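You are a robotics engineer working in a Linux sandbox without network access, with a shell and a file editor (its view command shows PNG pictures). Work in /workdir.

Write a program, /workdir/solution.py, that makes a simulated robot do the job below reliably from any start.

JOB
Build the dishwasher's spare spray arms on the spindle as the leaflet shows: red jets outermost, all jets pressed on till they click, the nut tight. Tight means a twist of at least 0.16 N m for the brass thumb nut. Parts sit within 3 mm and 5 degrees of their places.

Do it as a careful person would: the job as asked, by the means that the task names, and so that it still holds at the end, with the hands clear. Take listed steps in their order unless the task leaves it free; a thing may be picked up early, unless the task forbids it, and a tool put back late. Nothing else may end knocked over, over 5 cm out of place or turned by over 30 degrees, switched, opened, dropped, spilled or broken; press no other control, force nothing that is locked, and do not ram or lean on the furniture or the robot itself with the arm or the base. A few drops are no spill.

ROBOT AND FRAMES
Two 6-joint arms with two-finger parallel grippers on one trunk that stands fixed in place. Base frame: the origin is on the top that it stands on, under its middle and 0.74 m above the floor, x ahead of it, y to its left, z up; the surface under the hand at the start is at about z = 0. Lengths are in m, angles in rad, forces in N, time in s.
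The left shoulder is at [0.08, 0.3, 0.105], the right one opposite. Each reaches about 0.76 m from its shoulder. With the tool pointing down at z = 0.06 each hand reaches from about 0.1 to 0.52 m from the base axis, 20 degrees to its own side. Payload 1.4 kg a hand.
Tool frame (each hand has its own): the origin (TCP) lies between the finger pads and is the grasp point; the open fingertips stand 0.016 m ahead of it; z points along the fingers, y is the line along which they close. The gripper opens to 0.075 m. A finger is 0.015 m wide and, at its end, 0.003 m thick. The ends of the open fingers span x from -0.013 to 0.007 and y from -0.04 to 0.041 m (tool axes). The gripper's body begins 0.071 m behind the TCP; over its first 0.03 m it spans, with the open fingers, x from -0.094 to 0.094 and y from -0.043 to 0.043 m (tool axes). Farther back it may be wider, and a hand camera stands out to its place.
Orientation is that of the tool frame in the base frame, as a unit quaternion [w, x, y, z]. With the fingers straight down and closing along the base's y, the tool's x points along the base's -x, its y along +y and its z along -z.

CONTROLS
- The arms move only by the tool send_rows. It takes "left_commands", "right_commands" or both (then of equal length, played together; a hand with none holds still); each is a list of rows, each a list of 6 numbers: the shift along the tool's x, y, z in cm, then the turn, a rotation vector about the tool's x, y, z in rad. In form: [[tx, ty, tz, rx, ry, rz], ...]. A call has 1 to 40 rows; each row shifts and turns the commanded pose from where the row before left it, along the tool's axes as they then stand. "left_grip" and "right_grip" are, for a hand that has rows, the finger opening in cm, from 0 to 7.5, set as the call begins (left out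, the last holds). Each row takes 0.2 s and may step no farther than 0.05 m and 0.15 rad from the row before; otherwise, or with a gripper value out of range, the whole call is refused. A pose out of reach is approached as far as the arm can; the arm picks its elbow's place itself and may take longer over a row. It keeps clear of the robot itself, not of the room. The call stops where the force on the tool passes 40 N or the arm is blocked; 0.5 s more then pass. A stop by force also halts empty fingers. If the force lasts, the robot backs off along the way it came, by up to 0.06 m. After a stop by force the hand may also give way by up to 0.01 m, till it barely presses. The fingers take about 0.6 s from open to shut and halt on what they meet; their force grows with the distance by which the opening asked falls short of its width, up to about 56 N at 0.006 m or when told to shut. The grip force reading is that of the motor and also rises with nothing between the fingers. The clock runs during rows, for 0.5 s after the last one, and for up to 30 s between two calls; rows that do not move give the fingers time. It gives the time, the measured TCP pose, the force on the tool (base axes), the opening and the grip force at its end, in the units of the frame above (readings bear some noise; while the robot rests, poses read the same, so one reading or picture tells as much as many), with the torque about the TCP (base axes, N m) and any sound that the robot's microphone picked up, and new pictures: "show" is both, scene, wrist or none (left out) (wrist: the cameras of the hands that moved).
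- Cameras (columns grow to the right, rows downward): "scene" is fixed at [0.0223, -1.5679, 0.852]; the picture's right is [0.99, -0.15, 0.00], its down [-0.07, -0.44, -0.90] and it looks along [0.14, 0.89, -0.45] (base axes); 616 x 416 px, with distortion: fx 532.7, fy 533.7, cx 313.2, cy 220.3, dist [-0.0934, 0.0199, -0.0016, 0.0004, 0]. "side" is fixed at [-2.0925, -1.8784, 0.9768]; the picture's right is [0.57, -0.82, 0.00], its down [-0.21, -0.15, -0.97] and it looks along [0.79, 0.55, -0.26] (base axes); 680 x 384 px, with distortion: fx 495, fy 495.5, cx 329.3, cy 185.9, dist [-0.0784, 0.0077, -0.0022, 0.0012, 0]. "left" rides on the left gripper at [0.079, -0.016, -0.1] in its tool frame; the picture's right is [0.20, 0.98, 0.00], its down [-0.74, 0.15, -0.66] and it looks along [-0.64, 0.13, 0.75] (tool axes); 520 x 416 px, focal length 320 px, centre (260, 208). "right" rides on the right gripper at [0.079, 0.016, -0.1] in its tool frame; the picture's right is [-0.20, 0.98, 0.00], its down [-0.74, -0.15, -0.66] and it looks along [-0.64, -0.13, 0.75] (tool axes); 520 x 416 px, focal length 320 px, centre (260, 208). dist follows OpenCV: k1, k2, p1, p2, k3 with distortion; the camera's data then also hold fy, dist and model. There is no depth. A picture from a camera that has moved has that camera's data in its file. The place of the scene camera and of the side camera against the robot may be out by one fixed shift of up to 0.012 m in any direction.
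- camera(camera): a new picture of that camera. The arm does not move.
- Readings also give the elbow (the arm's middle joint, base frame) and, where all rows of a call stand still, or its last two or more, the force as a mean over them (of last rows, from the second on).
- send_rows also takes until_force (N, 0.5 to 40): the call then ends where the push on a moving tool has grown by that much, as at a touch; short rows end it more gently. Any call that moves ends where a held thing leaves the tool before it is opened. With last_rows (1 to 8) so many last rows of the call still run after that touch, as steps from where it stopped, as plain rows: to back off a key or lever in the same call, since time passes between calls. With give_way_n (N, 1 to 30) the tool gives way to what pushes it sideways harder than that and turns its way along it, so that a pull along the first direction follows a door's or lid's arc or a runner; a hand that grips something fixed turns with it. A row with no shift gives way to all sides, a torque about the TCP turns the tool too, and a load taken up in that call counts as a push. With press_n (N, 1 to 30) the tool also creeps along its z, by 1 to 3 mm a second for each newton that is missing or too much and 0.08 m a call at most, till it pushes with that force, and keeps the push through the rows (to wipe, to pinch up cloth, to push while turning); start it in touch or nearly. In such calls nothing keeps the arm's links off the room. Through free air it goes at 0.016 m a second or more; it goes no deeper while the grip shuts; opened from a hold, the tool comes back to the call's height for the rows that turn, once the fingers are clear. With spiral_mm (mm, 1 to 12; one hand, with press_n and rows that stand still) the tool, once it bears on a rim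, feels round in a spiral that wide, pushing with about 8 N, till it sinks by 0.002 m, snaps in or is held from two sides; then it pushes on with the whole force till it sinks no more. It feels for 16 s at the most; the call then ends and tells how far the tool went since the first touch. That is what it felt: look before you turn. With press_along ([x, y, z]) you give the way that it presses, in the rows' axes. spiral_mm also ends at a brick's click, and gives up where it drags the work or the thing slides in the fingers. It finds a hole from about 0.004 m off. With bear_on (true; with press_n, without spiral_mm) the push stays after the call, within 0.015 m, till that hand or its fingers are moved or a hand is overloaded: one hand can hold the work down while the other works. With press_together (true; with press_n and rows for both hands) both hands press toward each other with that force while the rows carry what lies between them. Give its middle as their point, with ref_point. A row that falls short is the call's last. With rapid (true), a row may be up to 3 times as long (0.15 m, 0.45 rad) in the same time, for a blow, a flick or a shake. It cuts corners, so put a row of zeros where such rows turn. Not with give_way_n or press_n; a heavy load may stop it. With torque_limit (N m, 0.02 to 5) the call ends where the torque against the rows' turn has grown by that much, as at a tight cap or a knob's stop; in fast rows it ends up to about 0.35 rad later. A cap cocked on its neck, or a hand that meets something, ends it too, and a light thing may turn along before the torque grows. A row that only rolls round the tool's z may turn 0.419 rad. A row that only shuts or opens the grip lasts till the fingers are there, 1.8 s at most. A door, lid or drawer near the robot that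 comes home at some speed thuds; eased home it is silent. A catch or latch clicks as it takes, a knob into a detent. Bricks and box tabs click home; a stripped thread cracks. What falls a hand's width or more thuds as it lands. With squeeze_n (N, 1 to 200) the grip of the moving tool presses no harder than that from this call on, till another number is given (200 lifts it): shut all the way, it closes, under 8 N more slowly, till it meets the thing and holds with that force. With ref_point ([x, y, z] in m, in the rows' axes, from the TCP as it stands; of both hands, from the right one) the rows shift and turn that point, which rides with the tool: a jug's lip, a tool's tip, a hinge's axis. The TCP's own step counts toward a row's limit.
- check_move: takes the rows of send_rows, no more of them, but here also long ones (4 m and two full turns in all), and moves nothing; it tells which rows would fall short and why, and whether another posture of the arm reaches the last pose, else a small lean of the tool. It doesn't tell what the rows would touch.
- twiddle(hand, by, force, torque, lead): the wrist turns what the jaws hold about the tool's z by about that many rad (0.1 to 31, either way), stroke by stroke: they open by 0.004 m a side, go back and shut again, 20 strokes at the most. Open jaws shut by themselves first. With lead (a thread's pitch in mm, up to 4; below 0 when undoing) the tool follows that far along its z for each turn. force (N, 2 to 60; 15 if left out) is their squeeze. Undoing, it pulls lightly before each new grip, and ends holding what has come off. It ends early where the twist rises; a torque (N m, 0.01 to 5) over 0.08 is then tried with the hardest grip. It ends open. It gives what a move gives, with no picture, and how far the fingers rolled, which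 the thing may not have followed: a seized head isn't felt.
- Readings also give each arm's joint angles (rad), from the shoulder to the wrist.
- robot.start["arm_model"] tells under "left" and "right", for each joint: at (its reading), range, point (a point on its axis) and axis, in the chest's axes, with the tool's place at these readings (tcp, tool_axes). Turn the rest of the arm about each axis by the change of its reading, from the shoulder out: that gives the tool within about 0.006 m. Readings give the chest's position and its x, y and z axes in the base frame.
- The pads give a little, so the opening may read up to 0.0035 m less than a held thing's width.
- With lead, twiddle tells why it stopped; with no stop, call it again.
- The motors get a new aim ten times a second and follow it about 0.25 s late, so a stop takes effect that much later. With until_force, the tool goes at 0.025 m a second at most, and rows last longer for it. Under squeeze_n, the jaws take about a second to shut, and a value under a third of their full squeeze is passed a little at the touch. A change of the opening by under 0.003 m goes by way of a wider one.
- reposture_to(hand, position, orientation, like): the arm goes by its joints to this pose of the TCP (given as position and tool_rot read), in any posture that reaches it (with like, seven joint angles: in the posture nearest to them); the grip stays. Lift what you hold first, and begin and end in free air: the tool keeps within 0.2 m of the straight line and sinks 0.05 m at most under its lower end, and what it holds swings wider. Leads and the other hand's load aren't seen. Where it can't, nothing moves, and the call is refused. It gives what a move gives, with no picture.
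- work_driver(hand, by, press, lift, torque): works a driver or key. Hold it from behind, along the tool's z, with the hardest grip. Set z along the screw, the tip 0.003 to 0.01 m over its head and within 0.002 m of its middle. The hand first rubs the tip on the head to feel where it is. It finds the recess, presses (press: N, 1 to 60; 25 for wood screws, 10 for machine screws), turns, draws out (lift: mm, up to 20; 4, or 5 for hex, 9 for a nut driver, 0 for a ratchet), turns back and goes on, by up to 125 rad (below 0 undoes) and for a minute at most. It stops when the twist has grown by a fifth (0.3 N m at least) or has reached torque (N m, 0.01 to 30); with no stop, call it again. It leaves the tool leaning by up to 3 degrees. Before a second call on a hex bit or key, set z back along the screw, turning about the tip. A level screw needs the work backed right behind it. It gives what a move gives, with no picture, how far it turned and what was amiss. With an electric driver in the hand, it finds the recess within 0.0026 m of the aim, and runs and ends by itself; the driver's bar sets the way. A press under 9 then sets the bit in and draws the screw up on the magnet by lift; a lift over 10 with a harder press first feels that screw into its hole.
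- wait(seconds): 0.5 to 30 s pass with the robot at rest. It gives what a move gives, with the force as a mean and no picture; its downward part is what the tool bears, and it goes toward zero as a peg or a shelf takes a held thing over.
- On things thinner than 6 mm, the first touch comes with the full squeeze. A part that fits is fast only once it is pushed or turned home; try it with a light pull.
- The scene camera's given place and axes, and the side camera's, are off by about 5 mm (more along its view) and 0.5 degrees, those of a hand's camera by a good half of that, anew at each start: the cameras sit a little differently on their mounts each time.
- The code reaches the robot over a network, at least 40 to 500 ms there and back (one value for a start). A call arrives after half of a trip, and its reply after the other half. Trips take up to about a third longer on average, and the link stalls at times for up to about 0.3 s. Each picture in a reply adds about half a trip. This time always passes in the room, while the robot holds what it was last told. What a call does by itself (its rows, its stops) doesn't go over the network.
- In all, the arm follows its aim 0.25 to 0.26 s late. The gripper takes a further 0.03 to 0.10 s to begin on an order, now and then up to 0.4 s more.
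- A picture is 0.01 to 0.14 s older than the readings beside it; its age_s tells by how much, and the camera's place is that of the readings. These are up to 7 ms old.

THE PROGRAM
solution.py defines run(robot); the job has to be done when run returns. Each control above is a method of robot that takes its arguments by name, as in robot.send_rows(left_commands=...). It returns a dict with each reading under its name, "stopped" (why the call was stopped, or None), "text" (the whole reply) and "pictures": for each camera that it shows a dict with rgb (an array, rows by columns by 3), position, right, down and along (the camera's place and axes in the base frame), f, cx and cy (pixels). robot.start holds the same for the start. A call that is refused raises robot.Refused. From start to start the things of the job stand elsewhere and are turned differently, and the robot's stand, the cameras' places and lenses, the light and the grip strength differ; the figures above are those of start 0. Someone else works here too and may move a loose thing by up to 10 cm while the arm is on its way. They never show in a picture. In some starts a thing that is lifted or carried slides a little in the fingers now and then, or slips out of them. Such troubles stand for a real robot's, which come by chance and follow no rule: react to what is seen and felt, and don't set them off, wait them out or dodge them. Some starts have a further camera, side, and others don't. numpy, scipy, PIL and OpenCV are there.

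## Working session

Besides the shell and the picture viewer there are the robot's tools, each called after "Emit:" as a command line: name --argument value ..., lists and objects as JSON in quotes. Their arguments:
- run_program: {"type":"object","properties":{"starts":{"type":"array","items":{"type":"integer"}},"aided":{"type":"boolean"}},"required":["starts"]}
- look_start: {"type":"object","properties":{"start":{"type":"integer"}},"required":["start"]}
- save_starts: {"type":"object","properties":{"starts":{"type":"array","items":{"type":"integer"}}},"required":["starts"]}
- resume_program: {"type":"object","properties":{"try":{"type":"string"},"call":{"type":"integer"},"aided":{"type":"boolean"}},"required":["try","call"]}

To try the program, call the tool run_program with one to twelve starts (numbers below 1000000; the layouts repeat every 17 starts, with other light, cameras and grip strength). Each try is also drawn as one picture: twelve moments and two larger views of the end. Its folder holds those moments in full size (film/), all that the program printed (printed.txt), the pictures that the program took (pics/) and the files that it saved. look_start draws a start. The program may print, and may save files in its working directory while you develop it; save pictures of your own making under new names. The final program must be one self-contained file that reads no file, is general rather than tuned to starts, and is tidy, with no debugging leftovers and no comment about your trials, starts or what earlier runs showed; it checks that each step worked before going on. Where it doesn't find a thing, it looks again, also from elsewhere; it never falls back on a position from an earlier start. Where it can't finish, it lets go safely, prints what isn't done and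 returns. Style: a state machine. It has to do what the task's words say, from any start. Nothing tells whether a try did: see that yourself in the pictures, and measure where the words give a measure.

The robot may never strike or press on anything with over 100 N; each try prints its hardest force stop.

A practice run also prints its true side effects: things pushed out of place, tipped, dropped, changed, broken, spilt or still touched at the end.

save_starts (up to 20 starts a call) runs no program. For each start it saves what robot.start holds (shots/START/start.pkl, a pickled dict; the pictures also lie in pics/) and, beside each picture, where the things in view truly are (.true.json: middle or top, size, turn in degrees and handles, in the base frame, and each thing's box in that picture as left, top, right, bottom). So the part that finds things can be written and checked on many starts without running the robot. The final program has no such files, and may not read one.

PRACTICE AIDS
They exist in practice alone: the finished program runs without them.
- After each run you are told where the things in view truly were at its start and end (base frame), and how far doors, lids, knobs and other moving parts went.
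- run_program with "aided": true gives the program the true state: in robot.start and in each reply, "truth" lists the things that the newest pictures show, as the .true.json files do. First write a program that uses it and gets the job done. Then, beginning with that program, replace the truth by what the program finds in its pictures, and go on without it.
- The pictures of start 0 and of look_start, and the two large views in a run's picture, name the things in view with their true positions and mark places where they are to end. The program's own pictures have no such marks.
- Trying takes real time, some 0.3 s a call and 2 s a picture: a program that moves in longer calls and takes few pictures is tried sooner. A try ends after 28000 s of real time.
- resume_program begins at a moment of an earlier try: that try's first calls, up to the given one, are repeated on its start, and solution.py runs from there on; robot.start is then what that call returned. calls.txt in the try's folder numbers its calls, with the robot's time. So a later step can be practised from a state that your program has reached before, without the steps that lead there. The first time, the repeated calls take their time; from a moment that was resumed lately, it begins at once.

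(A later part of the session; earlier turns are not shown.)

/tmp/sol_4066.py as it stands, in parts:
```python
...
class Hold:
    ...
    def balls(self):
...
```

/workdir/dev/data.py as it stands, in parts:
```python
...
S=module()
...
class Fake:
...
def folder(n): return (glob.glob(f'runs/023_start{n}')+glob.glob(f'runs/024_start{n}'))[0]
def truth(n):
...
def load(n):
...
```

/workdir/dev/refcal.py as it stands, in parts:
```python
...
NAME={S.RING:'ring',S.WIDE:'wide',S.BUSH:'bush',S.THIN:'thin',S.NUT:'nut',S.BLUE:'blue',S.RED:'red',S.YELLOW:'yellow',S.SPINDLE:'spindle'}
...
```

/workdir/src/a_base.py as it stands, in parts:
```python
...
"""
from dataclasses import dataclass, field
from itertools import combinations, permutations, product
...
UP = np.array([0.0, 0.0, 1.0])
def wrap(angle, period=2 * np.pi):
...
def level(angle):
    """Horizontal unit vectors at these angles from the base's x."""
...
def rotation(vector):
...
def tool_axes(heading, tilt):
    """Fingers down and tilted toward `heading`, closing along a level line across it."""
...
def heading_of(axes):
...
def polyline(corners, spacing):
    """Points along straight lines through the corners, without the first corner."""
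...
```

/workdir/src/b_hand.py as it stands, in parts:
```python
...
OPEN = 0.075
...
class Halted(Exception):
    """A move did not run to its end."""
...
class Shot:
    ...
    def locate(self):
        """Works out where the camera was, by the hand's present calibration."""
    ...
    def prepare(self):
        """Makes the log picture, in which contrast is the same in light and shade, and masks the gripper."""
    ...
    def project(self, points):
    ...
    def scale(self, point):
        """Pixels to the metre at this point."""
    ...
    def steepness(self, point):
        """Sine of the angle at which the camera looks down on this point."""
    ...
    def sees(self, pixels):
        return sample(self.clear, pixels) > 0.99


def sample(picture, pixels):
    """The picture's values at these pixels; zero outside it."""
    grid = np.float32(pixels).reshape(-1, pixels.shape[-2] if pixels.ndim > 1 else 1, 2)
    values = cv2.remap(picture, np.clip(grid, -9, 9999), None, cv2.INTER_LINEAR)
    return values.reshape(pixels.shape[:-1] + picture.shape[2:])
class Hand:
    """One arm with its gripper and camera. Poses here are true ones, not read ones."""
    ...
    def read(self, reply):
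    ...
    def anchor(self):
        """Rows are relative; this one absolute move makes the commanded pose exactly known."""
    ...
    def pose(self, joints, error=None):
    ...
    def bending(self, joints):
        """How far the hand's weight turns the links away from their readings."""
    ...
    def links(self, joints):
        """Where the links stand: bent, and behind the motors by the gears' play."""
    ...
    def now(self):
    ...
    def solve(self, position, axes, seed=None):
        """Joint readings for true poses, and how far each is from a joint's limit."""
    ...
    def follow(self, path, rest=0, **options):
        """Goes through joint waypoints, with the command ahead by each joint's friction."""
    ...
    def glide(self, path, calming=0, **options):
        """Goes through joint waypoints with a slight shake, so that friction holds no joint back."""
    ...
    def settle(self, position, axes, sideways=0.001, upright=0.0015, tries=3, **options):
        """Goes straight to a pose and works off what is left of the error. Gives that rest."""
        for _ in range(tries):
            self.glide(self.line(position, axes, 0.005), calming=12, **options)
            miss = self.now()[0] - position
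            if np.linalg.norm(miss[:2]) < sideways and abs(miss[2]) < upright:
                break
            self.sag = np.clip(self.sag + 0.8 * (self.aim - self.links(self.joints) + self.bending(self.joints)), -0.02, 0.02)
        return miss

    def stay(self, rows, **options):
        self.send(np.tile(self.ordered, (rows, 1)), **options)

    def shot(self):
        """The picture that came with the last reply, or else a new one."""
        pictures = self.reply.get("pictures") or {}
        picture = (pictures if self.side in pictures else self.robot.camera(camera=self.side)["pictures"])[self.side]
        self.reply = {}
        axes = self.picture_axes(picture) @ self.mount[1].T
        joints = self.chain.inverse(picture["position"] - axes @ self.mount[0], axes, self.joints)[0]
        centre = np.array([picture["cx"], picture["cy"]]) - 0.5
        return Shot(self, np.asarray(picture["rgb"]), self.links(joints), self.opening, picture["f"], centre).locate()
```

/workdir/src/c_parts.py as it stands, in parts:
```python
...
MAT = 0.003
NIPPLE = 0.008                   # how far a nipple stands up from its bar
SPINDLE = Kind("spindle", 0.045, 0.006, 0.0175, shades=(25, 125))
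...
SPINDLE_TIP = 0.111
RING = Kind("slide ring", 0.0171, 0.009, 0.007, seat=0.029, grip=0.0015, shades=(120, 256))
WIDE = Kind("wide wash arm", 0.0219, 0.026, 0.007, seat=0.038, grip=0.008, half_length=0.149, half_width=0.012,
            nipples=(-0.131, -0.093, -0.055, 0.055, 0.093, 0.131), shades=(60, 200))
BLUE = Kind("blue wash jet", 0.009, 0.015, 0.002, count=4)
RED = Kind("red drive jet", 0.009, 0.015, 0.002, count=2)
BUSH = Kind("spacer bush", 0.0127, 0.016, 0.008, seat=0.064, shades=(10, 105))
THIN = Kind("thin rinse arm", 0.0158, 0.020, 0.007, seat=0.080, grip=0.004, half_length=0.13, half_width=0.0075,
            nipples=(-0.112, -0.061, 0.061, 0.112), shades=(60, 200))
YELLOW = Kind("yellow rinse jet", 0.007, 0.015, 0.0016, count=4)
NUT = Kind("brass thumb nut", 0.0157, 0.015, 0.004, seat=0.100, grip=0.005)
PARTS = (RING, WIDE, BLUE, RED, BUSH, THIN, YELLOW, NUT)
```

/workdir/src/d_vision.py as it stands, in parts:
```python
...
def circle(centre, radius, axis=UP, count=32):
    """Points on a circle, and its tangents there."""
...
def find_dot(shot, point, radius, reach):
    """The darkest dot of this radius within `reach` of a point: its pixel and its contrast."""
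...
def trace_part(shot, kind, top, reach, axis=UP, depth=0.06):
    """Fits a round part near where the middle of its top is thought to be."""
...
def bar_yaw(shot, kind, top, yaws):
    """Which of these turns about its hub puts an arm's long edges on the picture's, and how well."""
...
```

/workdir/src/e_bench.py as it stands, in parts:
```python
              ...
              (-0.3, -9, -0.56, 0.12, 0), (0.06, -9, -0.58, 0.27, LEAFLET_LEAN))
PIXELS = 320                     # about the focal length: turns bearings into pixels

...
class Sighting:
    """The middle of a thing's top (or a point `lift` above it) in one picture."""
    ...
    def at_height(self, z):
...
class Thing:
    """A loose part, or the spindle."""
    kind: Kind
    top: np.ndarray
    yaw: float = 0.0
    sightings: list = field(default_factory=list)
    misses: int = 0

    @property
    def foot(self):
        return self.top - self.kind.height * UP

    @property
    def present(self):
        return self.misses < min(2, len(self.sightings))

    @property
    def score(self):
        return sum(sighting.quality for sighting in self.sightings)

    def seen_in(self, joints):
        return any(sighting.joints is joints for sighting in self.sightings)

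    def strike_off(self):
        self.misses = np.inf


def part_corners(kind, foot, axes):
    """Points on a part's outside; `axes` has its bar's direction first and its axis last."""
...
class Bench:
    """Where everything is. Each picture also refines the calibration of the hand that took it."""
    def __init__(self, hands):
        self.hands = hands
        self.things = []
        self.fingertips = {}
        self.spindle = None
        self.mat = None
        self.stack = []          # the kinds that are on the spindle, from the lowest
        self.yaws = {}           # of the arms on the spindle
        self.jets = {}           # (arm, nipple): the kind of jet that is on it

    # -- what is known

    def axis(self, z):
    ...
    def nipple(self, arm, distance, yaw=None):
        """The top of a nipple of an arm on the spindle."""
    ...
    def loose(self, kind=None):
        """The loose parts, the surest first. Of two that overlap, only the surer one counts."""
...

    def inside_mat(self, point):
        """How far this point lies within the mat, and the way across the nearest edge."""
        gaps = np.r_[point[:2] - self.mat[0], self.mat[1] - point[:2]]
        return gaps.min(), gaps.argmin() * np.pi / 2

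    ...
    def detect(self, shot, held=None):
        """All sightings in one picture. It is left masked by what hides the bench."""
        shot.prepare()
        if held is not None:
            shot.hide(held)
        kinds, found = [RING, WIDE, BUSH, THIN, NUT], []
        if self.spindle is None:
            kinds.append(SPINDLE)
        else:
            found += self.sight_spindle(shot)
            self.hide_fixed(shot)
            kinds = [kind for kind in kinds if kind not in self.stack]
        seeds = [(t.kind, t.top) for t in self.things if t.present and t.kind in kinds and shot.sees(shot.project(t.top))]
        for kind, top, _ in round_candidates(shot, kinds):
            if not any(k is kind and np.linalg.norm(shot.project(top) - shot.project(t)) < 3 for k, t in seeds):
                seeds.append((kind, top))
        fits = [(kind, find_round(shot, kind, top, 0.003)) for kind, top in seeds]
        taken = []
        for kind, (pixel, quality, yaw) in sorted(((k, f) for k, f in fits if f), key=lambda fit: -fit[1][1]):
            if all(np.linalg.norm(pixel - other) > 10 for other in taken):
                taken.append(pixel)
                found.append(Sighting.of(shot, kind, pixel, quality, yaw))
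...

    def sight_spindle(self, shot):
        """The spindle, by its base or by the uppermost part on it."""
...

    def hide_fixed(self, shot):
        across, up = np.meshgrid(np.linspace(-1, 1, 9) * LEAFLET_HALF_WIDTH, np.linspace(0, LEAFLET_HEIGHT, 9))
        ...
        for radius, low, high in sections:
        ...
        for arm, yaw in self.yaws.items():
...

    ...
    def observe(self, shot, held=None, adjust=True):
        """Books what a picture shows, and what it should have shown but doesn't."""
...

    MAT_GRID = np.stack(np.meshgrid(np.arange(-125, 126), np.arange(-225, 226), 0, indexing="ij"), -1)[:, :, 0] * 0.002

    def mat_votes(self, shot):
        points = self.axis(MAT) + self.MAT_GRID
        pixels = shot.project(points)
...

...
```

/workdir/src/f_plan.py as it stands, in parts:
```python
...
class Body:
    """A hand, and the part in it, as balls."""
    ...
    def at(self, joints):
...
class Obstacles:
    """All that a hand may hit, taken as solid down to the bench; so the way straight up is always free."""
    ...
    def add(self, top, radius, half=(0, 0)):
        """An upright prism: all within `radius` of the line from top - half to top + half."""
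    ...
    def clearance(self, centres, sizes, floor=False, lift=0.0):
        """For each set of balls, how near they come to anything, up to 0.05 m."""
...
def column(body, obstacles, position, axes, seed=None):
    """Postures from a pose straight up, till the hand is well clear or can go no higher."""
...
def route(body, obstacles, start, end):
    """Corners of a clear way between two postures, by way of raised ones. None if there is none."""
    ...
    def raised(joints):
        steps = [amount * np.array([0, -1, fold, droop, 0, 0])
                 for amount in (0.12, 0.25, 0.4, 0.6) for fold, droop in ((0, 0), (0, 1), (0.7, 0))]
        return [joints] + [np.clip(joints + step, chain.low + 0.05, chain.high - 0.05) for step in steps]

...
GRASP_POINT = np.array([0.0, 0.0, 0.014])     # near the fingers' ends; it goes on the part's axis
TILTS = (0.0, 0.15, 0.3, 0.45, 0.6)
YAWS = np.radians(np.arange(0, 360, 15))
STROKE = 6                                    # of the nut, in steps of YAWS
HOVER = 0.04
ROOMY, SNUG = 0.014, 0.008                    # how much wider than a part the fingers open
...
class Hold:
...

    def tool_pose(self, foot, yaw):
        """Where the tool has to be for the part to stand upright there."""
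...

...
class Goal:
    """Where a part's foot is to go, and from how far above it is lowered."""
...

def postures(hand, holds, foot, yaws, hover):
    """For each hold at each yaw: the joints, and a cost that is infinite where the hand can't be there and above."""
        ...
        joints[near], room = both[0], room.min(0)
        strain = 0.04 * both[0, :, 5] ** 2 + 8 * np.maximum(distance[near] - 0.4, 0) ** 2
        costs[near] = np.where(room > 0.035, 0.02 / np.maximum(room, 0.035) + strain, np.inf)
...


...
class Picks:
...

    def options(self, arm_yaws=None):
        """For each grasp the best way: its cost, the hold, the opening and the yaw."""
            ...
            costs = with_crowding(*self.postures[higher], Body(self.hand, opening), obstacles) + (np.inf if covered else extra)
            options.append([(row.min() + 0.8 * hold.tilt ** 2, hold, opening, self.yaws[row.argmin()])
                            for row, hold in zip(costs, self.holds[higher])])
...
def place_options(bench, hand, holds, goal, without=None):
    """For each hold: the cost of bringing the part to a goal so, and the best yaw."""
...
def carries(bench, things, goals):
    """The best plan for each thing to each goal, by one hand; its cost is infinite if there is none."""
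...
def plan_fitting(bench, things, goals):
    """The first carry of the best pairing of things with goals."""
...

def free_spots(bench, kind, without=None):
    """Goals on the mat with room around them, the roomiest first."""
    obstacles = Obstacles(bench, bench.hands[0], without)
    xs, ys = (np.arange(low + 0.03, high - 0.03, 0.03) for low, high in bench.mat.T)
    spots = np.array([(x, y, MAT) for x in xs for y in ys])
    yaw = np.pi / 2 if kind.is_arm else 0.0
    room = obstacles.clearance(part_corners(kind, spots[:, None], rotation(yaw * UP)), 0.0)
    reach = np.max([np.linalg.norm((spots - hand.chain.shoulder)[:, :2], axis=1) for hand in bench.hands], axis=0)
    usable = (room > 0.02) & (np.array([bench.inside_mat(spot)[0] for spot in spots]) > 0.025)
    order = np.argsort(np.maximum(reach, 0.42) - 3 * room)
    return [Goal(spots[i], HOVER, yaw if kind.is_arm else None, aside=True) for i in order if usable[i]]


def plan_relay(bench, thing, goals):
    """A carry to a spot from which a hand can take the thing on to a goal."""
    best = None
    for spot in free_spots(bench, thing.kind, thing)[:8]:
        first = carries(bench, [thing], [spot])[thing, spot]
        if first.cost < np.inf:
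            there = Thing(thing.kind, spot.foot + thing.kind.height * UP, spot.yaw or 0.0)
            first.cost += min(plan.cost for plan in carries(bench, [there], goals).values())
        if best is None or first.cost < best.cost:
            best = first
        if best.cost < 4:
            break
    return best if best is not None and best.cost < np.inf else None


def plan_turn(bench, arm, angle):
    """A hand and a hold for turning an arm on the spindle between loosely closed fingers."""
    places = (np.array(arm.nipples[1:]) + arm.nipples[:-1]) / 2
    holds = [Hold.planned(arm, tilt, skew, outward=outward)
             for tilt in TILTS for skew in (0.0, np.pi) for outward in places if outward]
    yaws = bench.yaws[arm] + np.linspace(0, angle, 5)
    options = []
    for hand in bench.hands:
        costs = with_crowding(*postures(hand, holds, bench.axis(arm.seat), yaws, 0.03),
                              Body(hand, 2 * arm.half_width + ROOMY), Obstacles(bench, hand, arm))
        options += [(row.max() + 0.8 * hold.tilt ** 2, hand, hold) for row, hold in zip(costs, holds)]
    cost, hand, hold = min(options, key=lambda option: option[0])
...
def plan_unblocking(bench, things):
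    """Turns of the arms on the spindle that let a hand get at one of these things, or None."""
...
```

```bash
cd /workdir; python3 - <<'E'
s=open('src/b_hand.py').read()
s=s.replace('''            miss = self.now()[0] - position
            if np.linalg.norm(miss[:2]) < sideways and abs(miss[2]) < upright:
                break
            self.sag = np.clip(self.sag + 0.8 * (self.aim - self.links(self.joints) + self.bending(self.joints)), -0.02, 0.02)
        return miss
''','''            miss = self.now()[0] - position
            behind = self.aim + self.bending(self.joints) - self.links(self.joints)
            self.sag = np.clip(self.sag + 0.7 * behind, -0.02, 0.02)
            if np.linalg.norm(miss[:2]) < sideways and abs(miss[2]) < upright:
                break
        return miss

    def grip(self, opening, squeeze=200, **options):
        self.stay(6 if opening == 0 else 4, opening=opening, squeeze_n=squeeze, **options)
''')
s=s.replace('''    def shot(self):''','''    def hears(self, sound):
        return any(sound in text for text in self.heard)

    def shot(self):''')
open('src/b_hand.py','w').write(s)

s=open('src/c_parts.py').read()
s+='''WANTED_YAW = {WIDE: np.pi / 2, THIN: 0.0}
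JET_PLACES = {BLUE: [(WIDE, d) for d in WIDE.nipples[1:-1]],
              RED: [(WIDE, WIDE.nipples[0]), (WIDE, WIDE.nipples[-1])],
              YELLOW: [(THIN, d) for d in THIN.nipples]}
NUT_PITCH, NUT_CATCHES = 0.00125, 0.1065      # the height of its foot when the thread takes it
'''
open('src/c_parts.py','w').write(s)

s=open('src/e_bench.py').read()
s=s.replace('''        self.jets = {}           # (arm, nipple): the kind of jet that is on it
''','''        self.jets = {}           # (arm, nipple): the kind of jet that is on it
        self.arms_seen = []      # the arms on the spindle that the last picture showed
        self.unseen = np.ones(len(BENCH_GRID))
''')
s=s.replace('''PIXELS = 320 ''','''BENCH_GRID = np.array(list(product(np.arange(-0.36, 0.34, 0.02), np.arange(-0.52, 0.38, 0.02), [0.015])))
MAT_GRID = np.stack(np.meshgrid(np.arange(-125, 126), np.arange(-225, 226), 0, indexing="ij"), -1)[:, :, 0] * 0.002
PIXELS = 320 ''').replace('''    MAT_GRID = np.stack(np.meshgrid(np.arange(-125, 126), np.arange(-225, 226), 0, indexing="ij"), -1)[:, :, 0] * 0.002

''','').replace("self.MAT_GRID","MAT_GRID")
s=s.replace('''    def inside_mat(self, point):''','''    def missing(self, kind):
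        """How many of this kind are still to be built in."""
        return kind.count - (self.stack + list(self.jets.values())).count(kind)

    def astray(self, arm):
        """The turn that would bring an arm on the spindle to the leaflet's direction."""
        return wrap(WANTED_YAW[arm] - self.yaws[arm], np.pi)

    def foreseen(self, kind):
        """The bench as it should be when this kind's turn has come."""
        later = copy(self)
        earlier = PARTS[:PARTS.index(kind)]
        later.things = [thing for thing in self.things if thing.kind not in earlier]
        later.stack = [k for k in earlier if not k.is_jet]
        later.yaws = {k: self.yaws[k] + self.astray(k) if k in self.yaws else WANTED_YAW[k] for k in earlier if k.is_arm}
        later.jets = {**self.jets, **{place: k for k in earlier if k.is_jet for place in JET_PLACES[k]}}
        return later

    def inside_mat(self, point):''')
s=s.replace('''            found += self.sight_spindle(shot)
''','''            found += self.sight_spindle(shot)
            self.track_arms(shot)
''')
s=s.replace('''    def hide_fixed(self, shot):''','''    def track_arms(self, shot):
        """The arms turn freely on the spindle, so every picture of them tells their yaw anew."""
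        self.arms_seen = []
        for arm, yaw in self.yaws.items():
            top = self.axis(arm.seat + arm.height)
            for span, needed in ((10, 0.45), (90, 0.6)):
                found, score = bar_yaw(shot, arm, top, yaw + np.radians(np.arange(-span, span, span / 90 + 0.2)))
                others = [abs(wrap(found - y, np.pi)) for k, y in self.yaws.items() if k is not arm]
                if score > needed and abs(found - yaw) < np.radians(span - 1) and (span == 10 or min(others, default=1) > 0.3):
                    self.yaws[arm] = found
                    self.arms_seen.append(arm)
                    break

    def hide_fixed(self, shot):''')
s=s.replace('''            plain = shot.steepness(thing.top) > 0.6 and shot.scale(thing.top) > 900 and \\
                shot.sees(shot.project(circle(thing.top, thing.kind.radius + 0.01)[0])).all()
            if plain and not thing.seen_in(shot.joints):
                thing.misses += 1
''','''            if shot.shows(circle(thing.top, thing.kind.radius + 0.01)[0]).all() and not thing.seen_in(shot.joints):
                thing.misses += 1
        self.unseen[shot.shows(self.axis(0) + BENCH_GRID)] *= 0.2
''')
open('src/e_bench.py','w').write(s)

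s=open('src/b_hand.py').read()
s=s.replace('''        return sample(self.clear, pixels) > 0.99
''','''        return sample(self.clear, pixels) > 0.99

    def shows(self, points):
        """Which points are in plain view: unmasked, near, and seen from well above."""
        return self.sees(self.project(points)) & (self.steepness(points) > 0.58) & \\
            (np.linalg.norm(points - self.place, axis=-1) < 0.42) & ((points - self.place) @ self.axes[:, 2] > 0.05)
''')
open('src/b_hand.py','w').write(s)
s=open('src/a_base.py').read()
s=s.replace("from dataclasses import dataclass, field","from collections import Counter\nfrom copy import copy\nfrom dataclasses import dataclass, field, replace")
open('src/a_base.py','w').write(s)

s=open('src/f_plan.py').read()
s=s.replace("TILTS = (0.0, 0.15, 0.3, 0.45, 0.6)","TILTS = (0.0, 0.15, 0.3, 0.45, 0.6, 0.72)")
s=s.replace('''        steps = [amount * np.array([0, -1, fold, droop, 0, 0])
                 for amount in (0.12, 0.25, 0.4, 0.6) for fold, droop in ((0, 0), (0, 1), (0.7, 0))]
''','''        steps = [amount * np.array([0, *way, 0, 0]) for amount in (0.12, 0.25, 0.4, 0.6)
                 for way in ((-1, 0, 0), (-1, 0, 1), (-1, 0.7, 0), (0, -1, 1))]
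''')
s=s.replace("8 * np.maximum(distance[near] - 0.4, 0) ** 2","8 * np.maximum(distance[near] - 0.4, 0) ** 2 + 20 * np.maximum(0.17 - distance[near], 0)")
s=s.replace('''            options.append([(row.min() + 0.8 * hold.tilt ** 2, hold,''','''            costs = costs + 2 * self.hidden(self.postures[higher][0], obstacles)
            options.append([(row.min() + hold.tilt_cost, hold,''').replace("row.max() + 0.8 * hold.tilt ** 2","row.max() + hold.tilt_cost")
s=s.replace('''    def options(self, arm_yaws=None):''','''    def hidden(self, joints, obstacles):
        """Whether something stands between the thing and the camera, while the hand is above it."""
        camera = self.hand.camera(joints)[0] + HOVER * UP
        line = self.thing.top + np.linspace(0.1, 0.9, 17)[:, None] * (camera - self.thing.top)[..., None, :]
        return obstacles.clearance(line, 0.008) < 0

    def options(self, arm_yaws=None):''')
s=s.replace('''    def tool_pose(self, foot, yaw):''','''    @property
    def tilt_cost(self):
        return 0.8 * self.tilt ** 2 + 4 * max(self.tilt - 0.55, 0)

    def tool_pose(self, foot, yaw):''')
s=s.replace('''def postures(hand''','''def goals_for(bench, kind):
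    if kind.is_jet:
        return [Goal(bench.nipple(*place) - NIPPLE * UP, NIPPLE + 0.014, nipple=place)
                for place in JET_PLACES[kind] if place not in bench.jets]
    return [Goal(bench.axis(kind.seat), SPINDLE_TIP + 0.013 - kind.seat, WANTED_YAW.get(kind))]


def postures(hand''')
a=s.index("def free_spots("); b=s.index("def plan_turn(")
s=s[:a]+'''def free_spots(bench, kind, without=None):
    """Goals on the mat with room around them, now and when the kind's turn comes; the handiest first."""
    xs, ys = (np.arange(low + 0.025, high - 0.025, 0.025) for low, high in bench.mat.T)
    spots = np.array(list(product(xs, ys, [MAT])))
    yaw = np.pi / 2 if kind.is_arm else 0.0
    corners = part_corners(kind, spots[:, None], rotation(yaw * UP))
    room = np.min([Obstacles(state, bench.hands[0], without).clearance(corners, 0.0)
                   for state in (bench, bench.foreseen(kind))], axis=0)
    reach = np.array([np.linalg.norm((spots - hand.chain.shoulder)[:, :2], axis=1) for hand in bench.hands])
    crowded = np.maximum(0.13 - np.linalg.norm(spots - bench.axis(MAT), axis=1), 0)
    goals = []
    for i in np.argsort(np.maximum(reach.max(0), 0.45) + np.maximum(reach.min(0), 0.36) + 2 * crowded - 5 * room):
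        if room[i] > 0.015 and all(np.linalg.norm(spots[i] - goal.foot) > 0.04 for goal in goals):
            goals.append(Goal(spots[i], HOVER, yaw if kind.is_arm else None, aside=True))
    return goals


def plan_relay(bench, thing, nipple=None):
    """A carry to a spot from which a hand can take the thing on to its place, when its turn comes."""
    later = bench.foreseen(thing.kind)
    later.things = [other for other in later.things if other is not thing]
    goals = [goal for goal in goals_for(later, thing.kind) if nipple in (None, goal.nipple)]
    best = None
    for spot in free_spots(bench, thing.kind, thing)[:8]:
        first = carries(bench, [thing], [spot])[thing, spot]
        if first.cost < np.inf:
            there = Thing(thing.kind, spot.foot + thing.kind.height * UP, spot.yaw or 0.0)
            second = min(plan.cost for plan in carries(later, [there], goals).values())
            first.cost += second
            if best is None or first.cost < best.cost:
                best = first
            if second < 1.3:
                break
    return best if best is not None and best.cost < np.inf else None


'''+s[b:]
s+='''

def plan_view(bench, window, points, weights, used):
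    """The clear posture, not among the used ones, whose picture should show the most of these points."""
    low, high = [-1.6, -0.6, 0.5, 0.6, 1.1, -1.9], [1.6, 1.2, 2.2, 1.45, 2.0, 1.9]
    joints = np.random.default_rng(len(used)).uniform(low, high, (1500, 6))
    options = []
    for hand in bench.hands:
        place, axes = hand.camera(joints)
        handy = np.flatnonzero((axes[:, 2, 2] < -0.55) & (place[:, 2] > 0.17) & (place[:, 2] < 0.36))
        gains = [weights @ replace(window[hand], place=place[i], axes=axes[i]).shows(points) for i in handy]
        best = handy[np.argsort(gains)[::-1][:60]]
        obstacles = Obstacles(bench, hand)
        for i in best[obstacles.clearance(*Body(hand, OPEN).at(joints[best]), floor=True) > 0.035][:10]:
            shown = np.flatnonzero(replace(window[hand], place=place[i], axes=axes[i]).shows(points))
            lines = points[shown, None] + np.linspace(0.12, 0.8, 12)[:, None] * (place[i] - points[shown, None])
            options.append((weights[shown] @ (obstacles.clearance(lines, 0.0) > 0), hand, joints[i]))
    return max(options, key=lambda option: option[0])[1:] if options else None
'''
open('src/f_plan.py','w').write(s)
E
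cat > src/g_job.py <<'E'


# ---------------------------------------------------------------------------- the job

# Joint postures that together show the bench in reach of a hand; the last is out of the other's way.
SURVEY = np.array([
    [0.0, -0.4, 2.0, 1.1, 1.2, -1.3], [0.8, 0.0, 1.7, 1.4, 1.9, -1.6], [0.7, -0.1, 1.8, 1.35, 1.6, 0.0],
    [0.7, -0.6, 2.1, 1.1, 1.9, 1.2], [0.9, 0.4, 1.0, 1.4, 1.9, 0.9], [0.4, 0.4, 1.2, 1.3, 1.4, 1.3],
    [0.4, 0.2, 1.4, 1.4, 1.3, 1.7], [0.7, 0.2, 1.4, 1.3, 1.2, 1.8], [0.6, -0.1, 1.6, 1.4, 1.3, 1.9],
    [0.3, -0.3, 1.9, 1.4, 1.2, 1.5], [-0.2, 0.0, 1.7, 1.3, 1.1, 1.4], [-0.5, 0.4, 1.1, 1.2, 1.2, 1.8],
    [-0.6, 0.2, 1.1, 1.4, 1.2, 1.9], [-0.7, 0.1, 1.4, 1.4, 1.2, 1.8], [-1.1, -0.3, 1.9, 1.4, 1.1, 1.7],
    [-1.0, -0.2, 1.7, 1.4, 1.2, 1.3], [-1.3, -0.4, 2.0, 1.4, 1.3, 1.8], [-1.4, -0.1, 1.8, 1.4, 1.3, 1.0],
    [-0.9, -0.2, 1.8, 1.4, 1.57, 0.0]])
PARK = SURVEY[-1]
JOINT_STEP = 0.14
AWKWARD = 2.5            # a carry that costs more is better made by way of a free spot


class Stuck(Exception):
    """The job can't go on."""


class Job:
    """The state machine. Each state is a method that returns the next one."""

    def __init__(self, robot):
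        self.robot = robot
        self.hands = [Hand(robot, side) for side in ("right", "left")]
        self.bench = Bench(self.hands)
        self.hand = self.hands[0]        # the one at work
        self.window = {}                 # for each hand, a picture masked by its open fingers only
        self.plan = None
        self.hold = None                 # of the part in the hand
        self.cleared = set()             # things that need no moving aside
        self.doubted = []                # places where a hand came and did not see its part
        self.wanted = None               # weights over the bench of where to search
        self.turning = None
        self.tight = False
        self.tries = Counter()

    def run(self):
        state = self.survey
        while state is not None:
            try:
                state = state()
            except (Halted, self.robot.Refused) as reason:
                print("stopped:", reason)
                state = self.recover if state != self.give_up else None
            except Stuck as reason:
                print("can't go on:", reason)
                state = self.give_up if state != self.give_up else None
        undone = [kind.name for kind in PARTS if self.bench.missing(kind)] + ["tightening the nut"] * (not self.tight)
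        print("not done: " + ", ".join(undone) if undone else "done")

    def count(self, what, most):
        """Counts a try at something, within the present step of the leaflet."""
        key = what, len(self.bench.stack) + len(self.bench.jets)
        self.tries[key] += 1
        if self.tries[key] > most:
            raise Stuck(f"too many tries at {what}")
        return self.tries[key]

    # -- moving and looking

    def use(self, hand):
        """Makes this the hand at work, with the other one out of its way."""
        if hand is not self.hand:
            self.park()
            self.hand = hand

    def park(self):
        if np.abs(self.hand.aim - PARK).max() > 0.01:
            self.travel(joints=PARK, opening=OPEN)

    def travel(self, pose=None, joints=None, opening=None, **options):
        """Takes the hand up, across, and down to a pose (or to a posture in the open)."""
        hand, obstacles = self.hand, Obstacles(self.bench, self.hand)
        up = column(Body(hand, hand.opening, self.hold), obstacles, *hand.planned(hand.aim), hand.aim)
        body = Body(hand, hand.opening if opening is None else opening, self.hold)
        down = column(body, obstacles, *pose)[::-1] if joints is None else [joints]
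        corners = route(body, obstacles, up[-1], down[0])
        if corners is None:
            raise Halted("no clear way")
        if len(up) > 1:
            hand.glide(up[1:])
        hand.sag = hand.sag / 2
        legs = [polyline([a, b], JOINT_STEP) for a, b in zip(corners, corners[1:]) if a is not b]
        path = np.vstack([np.vstack([leg, leg[-1]]) for leg in legs])
        hand.follow(path, rest=1, opening=opening, **(options if joints is not None else {}))
        if joints is None:
            hand.glide(down, calming=8, **options)

    def held_corners(self):
        position, axes = self.hand.now()
        return None if self.hold is None else position + self.hold.corners() @ axes.T

    def look(self):
        shot = self.hand.shot()
        self.bench.observe(shot, self.held_corners())
        return shot.locate()

    def look_at(self, points, weights):
        """Takes a picture from where it shows the most of these points."""
        view = plan_view(self.bench, self.window, points, weights, [0] * self.count("looking", 60))
        if view is None:
            raise Stuck("no place to look from")
        self.use(view[0])
        self.travel(joints=view[1], opening=OPEN, show="wrist")
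        return self.look()

    def rise(self, opening, **options):
        """Lets go, and goes straight up as far as is needed and possible."""
        hand = self.hand
        hand.grip(opening)
        self.hold = None
        hand.glide(column(Body(hand, opening), Obstacles(self.bench, hand), *hand.planned(hand.aim), hand.aim), 6, **options)

    def measure_hold(self, shot):
        """Corrects the hold by where a picture shows the part. Gives the shift, or None if it isn't seen."""
        hold, kind = self.hold, self.hold.kind
        position, axes = self.hand.pose(shot.prepare().joints)
        upward = axes @ hold.axes[:, 2]
        top = position + axes @ hold.foot + kind.height * upward
        if kind.is_jet:
            pixel, contrast = find_dot(shot, top, kind.hole, 0.005)
            seen = contrast > 0.04
        else:
            fitted, quality = trace_part(shot, kind, top, 0.006, upward)
            pixel, seen = shot.project(fitted), quality > 0.45
        if not seen:
            return None
        ray = shot.ray(pixel)
        shift = shot.place + ray * ((top - shot.place) @ upward) / (ray @ upward) - top
        hold.foot = hold.foot + shift @ axes
        if kind.is_arm:
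            bar = axes @ hold.axes[:, 0]
            yaw = np.arctan2(bar[1], bar[0])
            found, score = bar_yaw(shot, kind, top + shift, yaw + np.radians(np.arange(-20, 20, 0.4)))
            if score > 0.4:
                hold.axes = hold.axes @ rotation((found - yaw) * UP)
        return shift

    def holds(self, kind):
        return -0.004 < self.hand.opening - 2 * kind.radius < 0.002

    def held_foot(self):
        position, axes = self.hand.now()
        return position + axes @ self.hold.foot

    def lower(self, foot, **tolerances):
        return self.hand.settle(*self.hold.tool_pose(foot, self.plan.place_yaw), **tolerances)

    # -- states: finding out

    def survey(self):
        self.count("the survey", 3)
        for hand in self.hands:
            if np.abs(hand.aim - hand.chain.home).max() < 0.05:
                lifts = hand.now()[0] + np.array([[0, 0, 0.02], [0, 0, 0.04], [-0.01, 0, 0.06]])
                hand.follow(hand.solve(lifts, tool_axes(0.0, np.array([0.05, 0.2, 0.35])), hand.joints)[0])
                hand.anchor()
        self.hands[1].follow(polyline([self.hands[1].aim, PARK], JOINT_STEP))
        shots = []
        for hand in self.hands:
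            for posture in SURVEY:
                hand.follow(polyline([hand.aim, posture], JOINT_STEP), rest=2, show="wrist")
                shots.append(hand.shot())
            self.window[hand] = copy(shots[-1]).prepare()
            self.window[hand].clear = cv2.erode(self.window[hand].clear, np.ones((41, 41)), borderValue=0)
        return self.choose if self.bench.survey(shots) else self.survey

    def search(self):
        """Looks where a part is most likely to be, and wherever no picture has shown the bench yet."""
        points = self.bench.axis(0) + BENCH_GRID
        if self.wanted is None:
            self.wanted = self.bench.unseen + 0.02
            if self.doubted:
                self.wanted += 4 * np.exp(-(np.linalg.norm((points - self.doubted[-1])[:, :2], axis=1) / 0.1) ** 2)
            self.wanted *= (np.min([np.linalg.norm(points - h.chain.shoulder, axis=1) for h in self.hands], 0) < 0.66) & \
                (points[:, 0] > 0.03)
        shot = self.look_at(points, self.wanted)
        self.wanted *= np.where(shot.shows(points), 0.15, 1)
        self.wanted *= np.where(replace(self.window[self.hand], place=shot.place, axes=shot.axes).shows(points), 0.6, 1)
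        return self.choose

    def choose(self):
        """Decides what comes next."""
        bench = self.bench
        kind = next((kind for kind in PARTS if bench.missing(kind)), None)
        if kind is None:
            return self.inspect
        if not bench.loose(kind):
            return self.search
        if kind is WIDE and any(len(bench.loose(k)) < bench.missing(k) for k in PARTS) and self.tries["stocktaking"] < 8:
            self.tries["stocktaking"] += 1
            return self.search
        self.wanted = None
        self.count("the " + kind.name, 40)
        if kind is WIDE and self.plan_clearing():
            return self.fetch
        tolerance = 0.035 if kind in (BUSH, NUT) else 0.15
        astray = [arm for arm in bench.yaws if abs(bench.astray(arm)) > tolerance and self.tries[arm, kind] < 4]
        later = bench.foreseen(kind) if astray else bench
        self.plan = plan_fitting(later, bench.loose(kind)[:bench.missing(kind)], goals_for(later, kind))
        if self.plan.cost > AWKWARD:
            relay = plan_relay(bench, self.plan.thing, self.plan.goal.nipple)
            if relay is not None and relay.cost < self.plan.cost:
                self.plan = relay
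                return self.fetch
        if self.plan.cost == np.inf:
            yaws = plan_unblocking(bench, [self.plan.thing])
            if yaws is None:
                raise Stuck(f"no hand can get at the {kind.name}")
            self.turning = max(((arm, yaws[arm] - bench.yaws[arm]) for arm in yaws), key=lambda turn: abs(turn[1]))
            return self.turn_arm
        if astray:
            self.tries[astray[0], kind] += 1
            self.turning = astray[0], bench.astray(astray[0])
            return self.turn_arm
        return self.fetch

    def plan_clearing(self):
        """Plans to move aside a part that the arms would hinder once they are on. False if there is none."""
        for kind in PARTS[PARTS.index(WIDE) + 1:]:
            later = self.bench.foreseen(kind)
            things = [thing for thing in self.bench.loose(kind)[:kind.count] if thing not in self.cleared]
            plans = carries(later, things, goals_for(later, kind)) if things else {}
            for thing in things:
                cost = min(plan.cost for plan in plans.values() if plan.thing is thing)
                self.plan = plan_relay(self.bench, thing) if cost > AWKWARD else None
                if self.plan is not None and self.plan.cost < cost + 1:
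                    return True
                self.cleared.add(thing)
        return False

    # -- states: carrying

    def fetch(self):
        """Goes above the part, and makes sure that it still lies there."""
        plan, thing = self.plan, self.plan.thing
        self.use(plan.hand)
        top, yaw = thing.top.copy(), thing.yaw
        self.travel(plan.hold.tool_pose(thing.foot + HOVER * UP, plan.pick_yaw), opening=plan.opening, show="wrist")
        shot = self.look()
        if not thing.seen_in(shot.joints) and all(np.linalg.norm(top - place) > 0.01 for place in self.doubted):
            print(f"the {thing.kind.name} isn't where it was")
            self.doubted.append(top)
            thing.strike_off()
            return self.choose
        joints = self.hand.solve(*plan.hold.tool_pose(thing.foot, plan.pick_yaw))[0]
        clear = Obstacles(self.bench, self.hand, thing).clearance(*Body(self.hand, plan.opening).at(joints))
        if np.linalg.norm(thing.top - top) > 0.005 or abs(wrap(thing.yaw - yaw, np.pi)) > 0.1 or clear < 0.001:
            return self.choose
        return self.grasp

    def grasp(self):
        hand, plan, thing = self.hand, self.plan, self.plan.thing
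        position, axes = plan.hold.tool_pose(thing.foot, plan.pick_yaw)
        hand.settle(position + (thing.kind.height - thing.kind.grip + 0.002) * UP, axes, 0.002, 0.003, tries=2)
        if hand.settle(position, axes, 0.0012)[2] < 0.004:
            hand.grip(0, show="wrist")
        thing.strike_off()
        if not self.holds(thing.kind):
            print(f"the fingers didn't get the {thing.kind.name}")
            self.doubted.append(thing.top)
            self.rise(plan.opening, show="wrist")
            self.look()
            return self.choose
        position, axes = hand.now()
        self.hold = replace(plan.hold, foot=(thing.foot - position) @ axes * [1, 0, 1],
                            axes=axes.T @ rotation(plan.pick_yaw * UP))
        self.measure_hold(hand.shot())
        return self.carry

    def carry(self):
        """Brings the part above its goal, and looks at both."""
        self.count("carrying", 30)
        plan, kind = self.plan, self.hold.kind
        if plan.goal.nipple:
            plan.goal.foot = self.bench.nipple(*plan.goal.nipple) - NIPPLE * UP
        cost, plan.place_yaw = place_options(self.bench, self.hand, [self.hold], plan.goal)[0]
        if cost == np.inf:
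            return self.find_spot
        planned = plan.goal.foot
        self.travel(self.hold.tool_pose(planned + plan.goal.hover * UP, plan.place_yaw), show="wrist")
        shot = self.look()
        if not self.holds(kind):
            return self.recover
        shift = self.measure_hold(shot)
        if plan.goal.aside:
            return self.put_down
        if shift is None:
            print(f"the {kind.name} has shifted in the fingers")
            return self.find_spot
        if plan.goal.nipple:
            plan.goal.foot = self.bench.nipple(*plan.goal.nipple) - NIPPLE * UP
            return self.press if np.linalg.norm(plan.goal.foot - planned) < 0.01 else self.carry
        plan.goal.foot = self.bench.axis(kind.seat)
        return self.start_nut if kind is NUT else self.thread

    def find_spot(self):
        """The part can't be fitted as it is held, so it is to be put down."""
        for spot in free_spots(self.bench, self.hold.kind):
            if place_options(self.bench, self.hand, [self.hold], spot)[0][0] < np.inf:
                self.plan.goal = spot
                return self.carry
        raise Stuck("no free spot on the mat")

    def put_down(self):
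        kind, foot = self.hold.kind, self.plan.goal.foot
        self.lower(foot + 0.008 * UP, sideways=0.003, upright=0.003, tries=2)
        self.lower(foot, sideways=0.003, upright=0.001, tries=2)
        self.rise(2 * kind.radius + ROOMY, show="wrist")
        self.look()
        if all(np.linalg.norm(thing.foot - foot) > 0.02 for thing in self.bench.loose(kind)):
            self.doubted.append(foot)
        return self.choose

    # -- states: fitting

    def thread(self):
        """Lowers a part over the spindle's tip and shoulder to its seat."""
        kind, bench = self.hold.kind, self.bench
        self.lower(bench.axis(SPINDLE_TIP + 0.004), sideways=0.001, upright=0.003)
        for z in (0.102, 0.092, kind.seat + 0.003):
            for offset in [np.zeros(3), *(0.0015 * level(np.arange(4) * np.pi / 2))]:
                sag = self.hand.sag
                if self.lower(bench.axis(z) + offset, sideways=0.0015, upright=0.002, tries=2)[2] < 0.0035:
                    break
                self.hand.sag = sag
            else:
                print(f"the {kind.name} doesn't slide down")
                self.lower(bench.axis(SPINDLE_TIP + 0.013), tries=1)
                return self.carry if self.count("threading", 6) % 2 else self.find_spot
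        if not self.holds(kind):
            return self.recover
        bench.stack.append(kind)
        if kind.is_arm:
            bench.yaws[kind] = self.plan.place_yaw
        self.rise(2 * kind.radius + ROOMY, show="wrist")
        return self.check_stack

    def check_stack(self):
        """Makes sure by a picture that the last part sits on the spindle."""
        bench, shot = self.bench, self.look()
        top = bench.axis(bench.stack[-1].seat + bench.stack[-1].height)
        for _ in range(3):
            if bench.spindle.seen_in(shot.joints):
                return self.choose
            shot = self.look_at(circle(top, 0.02, count=8)[0] + 0.01 * UP, np.ones(8))
        if not bench.spindle.seen_in(shot.joints):
            print(f"the {bench.stack[-1].name} isn't on the spindle")
            bench.yaws.pop(bench.stack.pop(), None)
            self.doubted.append(top)
        return self.choose

    def press(self):
        """Presses a jet onto its nipple till it clicks."""
        hand, kind, goal = self.hand, self.hold.kind, self.plan.goal
        hand.heard.clear()
        self.lower(goal.foot + (NIPPLE + 0.003) * UP, sideways=0.001, upright=0.002)
        for depth in np.arange(0.0, 0.025, 0.004):
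            if not hand.hears("snap"):
                hand.glide(hand.line(*self.hold.tool_pose(goal.foot - depth * UP, self.plan.place_yaw), 0.002), calming=3)
        if not hand.hears("snap"):
            print(f"the {kind.name} didn't click")
            hand.glide(hand.line(*self.hold.tool_pose(goal.foot + goal.hover * UP, self.plan.place_yaw), 0.005))
            return self.carry if self.count("pressing", 8) % 2 else self.find_spot
        self.bench.jets[goal.nipple] = kind
        hand.glide(hand.line(*hand.now(), 0.005))
        self.rise(2 * kind.radius + ROOMY, show="wrist")
        self.look()
        return self.choose

    def turn_arm(self):
        """Turns an arm on the spindle, with a finger on each side of its bar."""
        bench, (arm, angle) = self.bench, self.turning
        self.count("turning the arms", 20)
        for angle in np.clip(angle, -0.8, 0.8) * np.array([1, 0.5, 0.25]):
            if (found := plan_turn(bench, arm, angle)) is not None:
                break
        else:
            print(f"no hand can turn the {arm.name} just now")
            return self.choose
        (hand, hold), target, foot = found, bench.yaws[arm] + angle, bench.axis(arm.seat)
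        self.use(hand)
        planned, width = bench.yaws[arm], 2 * arm.half_width
        self.travel(hold.tool_pose(foot + 0.03 * UP, planned), opening=width + ROOMY, show="wrist")
        self.look()
        if abs(bench.yaws[arm] - planned) > 0.06:
            return self.choose
        hand.settle(*hold.tool_pose(foot, bench.yaws[arm]), 0.002, 0.002, tries=2)
        arc = np.linspace(bench.yaws[arm], target, int(abs(angle) / 0.04) + 3)
        hand.glide(hand.solve(*hold.tool_pose(foot, np.r_[[arc[0]] * 3, arc]), hand.aim)[0], opening=width + 0.002)
        hand.settle(*hold.tool_pose(foot, target), 0.001, 0.003, tries=2)
        bench.yaws[arm] = target
        self.rise(width + ROOMY, show="wrist")
        self.look()
        return self.choose

    def nut_arc(self, z, first, last, shift=0.0):
        """Joint waypoints that turn the held nut between two shares of a stroke."""
        shares = np.linspace(first, last, int(abs(last - first) * 13) + 2)[1:]
        yaws = self.plan.place_yaw - shares * YAWS[STROKE]
        return self.hand.solve(*self.plan.hold.tool_pose(self.bench.axis(z) + shift, yaws))[0]

    def start_nut(self):
        """Presses the nut lightly on the spindle's tip, and turns it till the thread takes it."""
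        hand, bench = self.hand, self.bench
        self.plan.hold = self.hold
        self.lower(bench.axis(SPINDLE_TIP + 0.004), sideways=0.0008, upright=0.002)
        hand.glide(hand.line(*self.hold.tool_pose(bench.axis(SPINDLE_TIP - 0.008), self.plan.place_yaw), 0.002), calming=3)
        hand.follow(self.nut_arc(SPINDLE_TIP - 0.013, 0, 1), rest=1)
        if self.held_foot()[2] > NUT_CATCHES + 0.003:
            print("the thread didn't take the nut")
            hand.follow(self.nut_arc(SPINDLE_TIP - 0.004, 1, -0.05))
            self.lower(bench.axis(SPINDLE_TIP + 0.013), tries=1)
            return self.carry if self.count("starting the nut", 8) % 2 else self.find_spot
        bench.stack.append(NUT)
        self.hold = None
        hand.glide(hand.line(*hand.now(), 0.005))
        return self.screw

    def regrip_nut(self, z, shift):
        """Opens, goes back by a stroke, and gives how far the hand then is off the nut."""
        hand, hold = self.hand, self.plan.hold
        done = wrap(self.plan.place_yaw - heading_of(hand.planned(hand.aim)[1] @ hold.axes @ tool_axes(0.0, 0.0)))
        hand.follow(np.vstack([[hand.aim] * 3, self.nut_arc(z, done / YAWS[STROKE], 0, shift)]), rest=1,
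                    opening=2 * NUT.radius + ROOMY)
        position, axes = hand.now()
        return position + axes @ hold.foot - self.bench.axis(z)

    def screw(self):
        """Runs the nut down stroke by stroke till it bears, and then tightens it."""
        hand, shift, z = self.hand, np.zeros(3), NUT_CATCHES
        for _ in range(32):
            z = max(NUT.seat, z - NUT_PITCH * YAWS[STROKE] / (2 * np.pi))
            shift = np.clip(shift - 0.4 * self.regrip_nut(z, shift), -0.005, 0.005)
            hand.follow(np.vstack([[hand.aim] * 5, self.nut_arc(z, 0, 1)]), rest=1, opening=0, squeeze_n=35)
            if hand.twist > 0.24:
                self.regrip_nut(z, shift)
                hand.grip(0)
                for share in np.arange(0, 0.7, 0.035):
                    hand.follow(self.nut_arc(z, share, share + 0.035), rest=2)
                    if hand.twist > 0.45:
                        self.tight = True
                        self.rise(2 * NUT.radius + ROOMY, show="wrist")
                        return self.check_stack
        raise Stuck("the nut doesn't come tight")

    # -- states: ending

    def inspect(self):
        """A last look at how the arms stand."""
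        bench = self.bench
        for arm in bench.yaws:
            for _ in range(3):
                if arm not in bench.arms_seen:
                    self.look_at(np.array([bench.nipple(arm, d) + 0.012 * UP for d in arm.nipples]), np.ones(len(arm.nipples)))
            if abs(bench.astray(arm)) > 0.05 and self.tries[arm, None] < 4:
                self.tries[arm, None] += 1
                self.turning = arm, bench.astray(arm)
                return self.turn_arm
        self.park()
        return None

    def recover(self):
        """After a stop or a slip: finds out what the hand holds, and goes on from there."""
        self.count("recovering", 10)
        if self.bench.spindle is None:
            return self.survey
        self.hand.sag = np.zeros(6)
        if self.hold is not None and self.holds(self.hold.kind):
            return self.carry
        if self.hold is not None:
            print(f"the {self.hold.kind.name} has slipped from the fingers")
            self.doubted.append(self.held_foot())
        self.rise(min(OPEN, max(self.hand.opening + SNUG, 0.03)), show="wrist")
        self.look()
        return self.choose

    def give_up(self):
        """Puts down what the hand holds, and takes it clear."""
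        self.tries.clear()
        if self.hold is not None:
            self.find_spot()
            self.carry()
            self.put_down()
        if self.bench.spindle is not None:
            self.rise(min(OPEN, self.hand.opening + SNUG))
            self.park()
        return None


def run(robot):
    Job(robot).run()
E
cat > dev/rec.py <<'E'


# ======================= DEV ONLY =======================
import pickle as _pk, time as _tm, functools as _ft, traceback as _tb
np.set_printoptions(precision=1,suppress=True,linewidth=200)
_NM={RING:'slide ring',WIDE:'wide wash arm',BUSH:'spacer bush',THIN:'thin rinse arm',NUT:'brass thumb nut',BLUE:'wash jet',RED:'drive jet',YELLOW:'rinse jet'}
_LOG=open('log.txt','w')
def _log(*a): _LOG.write(' '.join(map(str,a))+'\n'); _LOG.flush()
class Recorder:
    def __init__(s,r): s._r=r; s.start=r.start; s.Refused=r.Refused; s.log=[('start',{},s.strip(r.start))]; s.n=0; s.last=r.start; s.truth=[]; s.clock=0
    def strip(s,d): return {k:({c:{a:b for a,b in p.items() if a!='rgb'} for c,p in v.items()} if k=='pictures' else v) for k,v in d.items() if k!='text' or d.get('stopped') or d.get('heard')}
    def __getattr__(s,name):
        def call(**kw):
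            s.n+=1
            try: d=getattr(s._r,name)(**kw)
            except s.Refused as e: s.log.append((name,None,str(e))); raise
            s.log.append((name,{k:(len(v) if k.endswith('commands') else v) for k,v in kw.items()},s.strip(d))); s.last=d; s.clock=d.get('clock',s.clock)
            if d.get('pictures'): s.truth=d.get('truth',[])
            if d.get('heard') or d.get('stopped'): _log('      #%d'%s.n,'HEARD',d.get('heard'),'STOP',d.get('stopped'))
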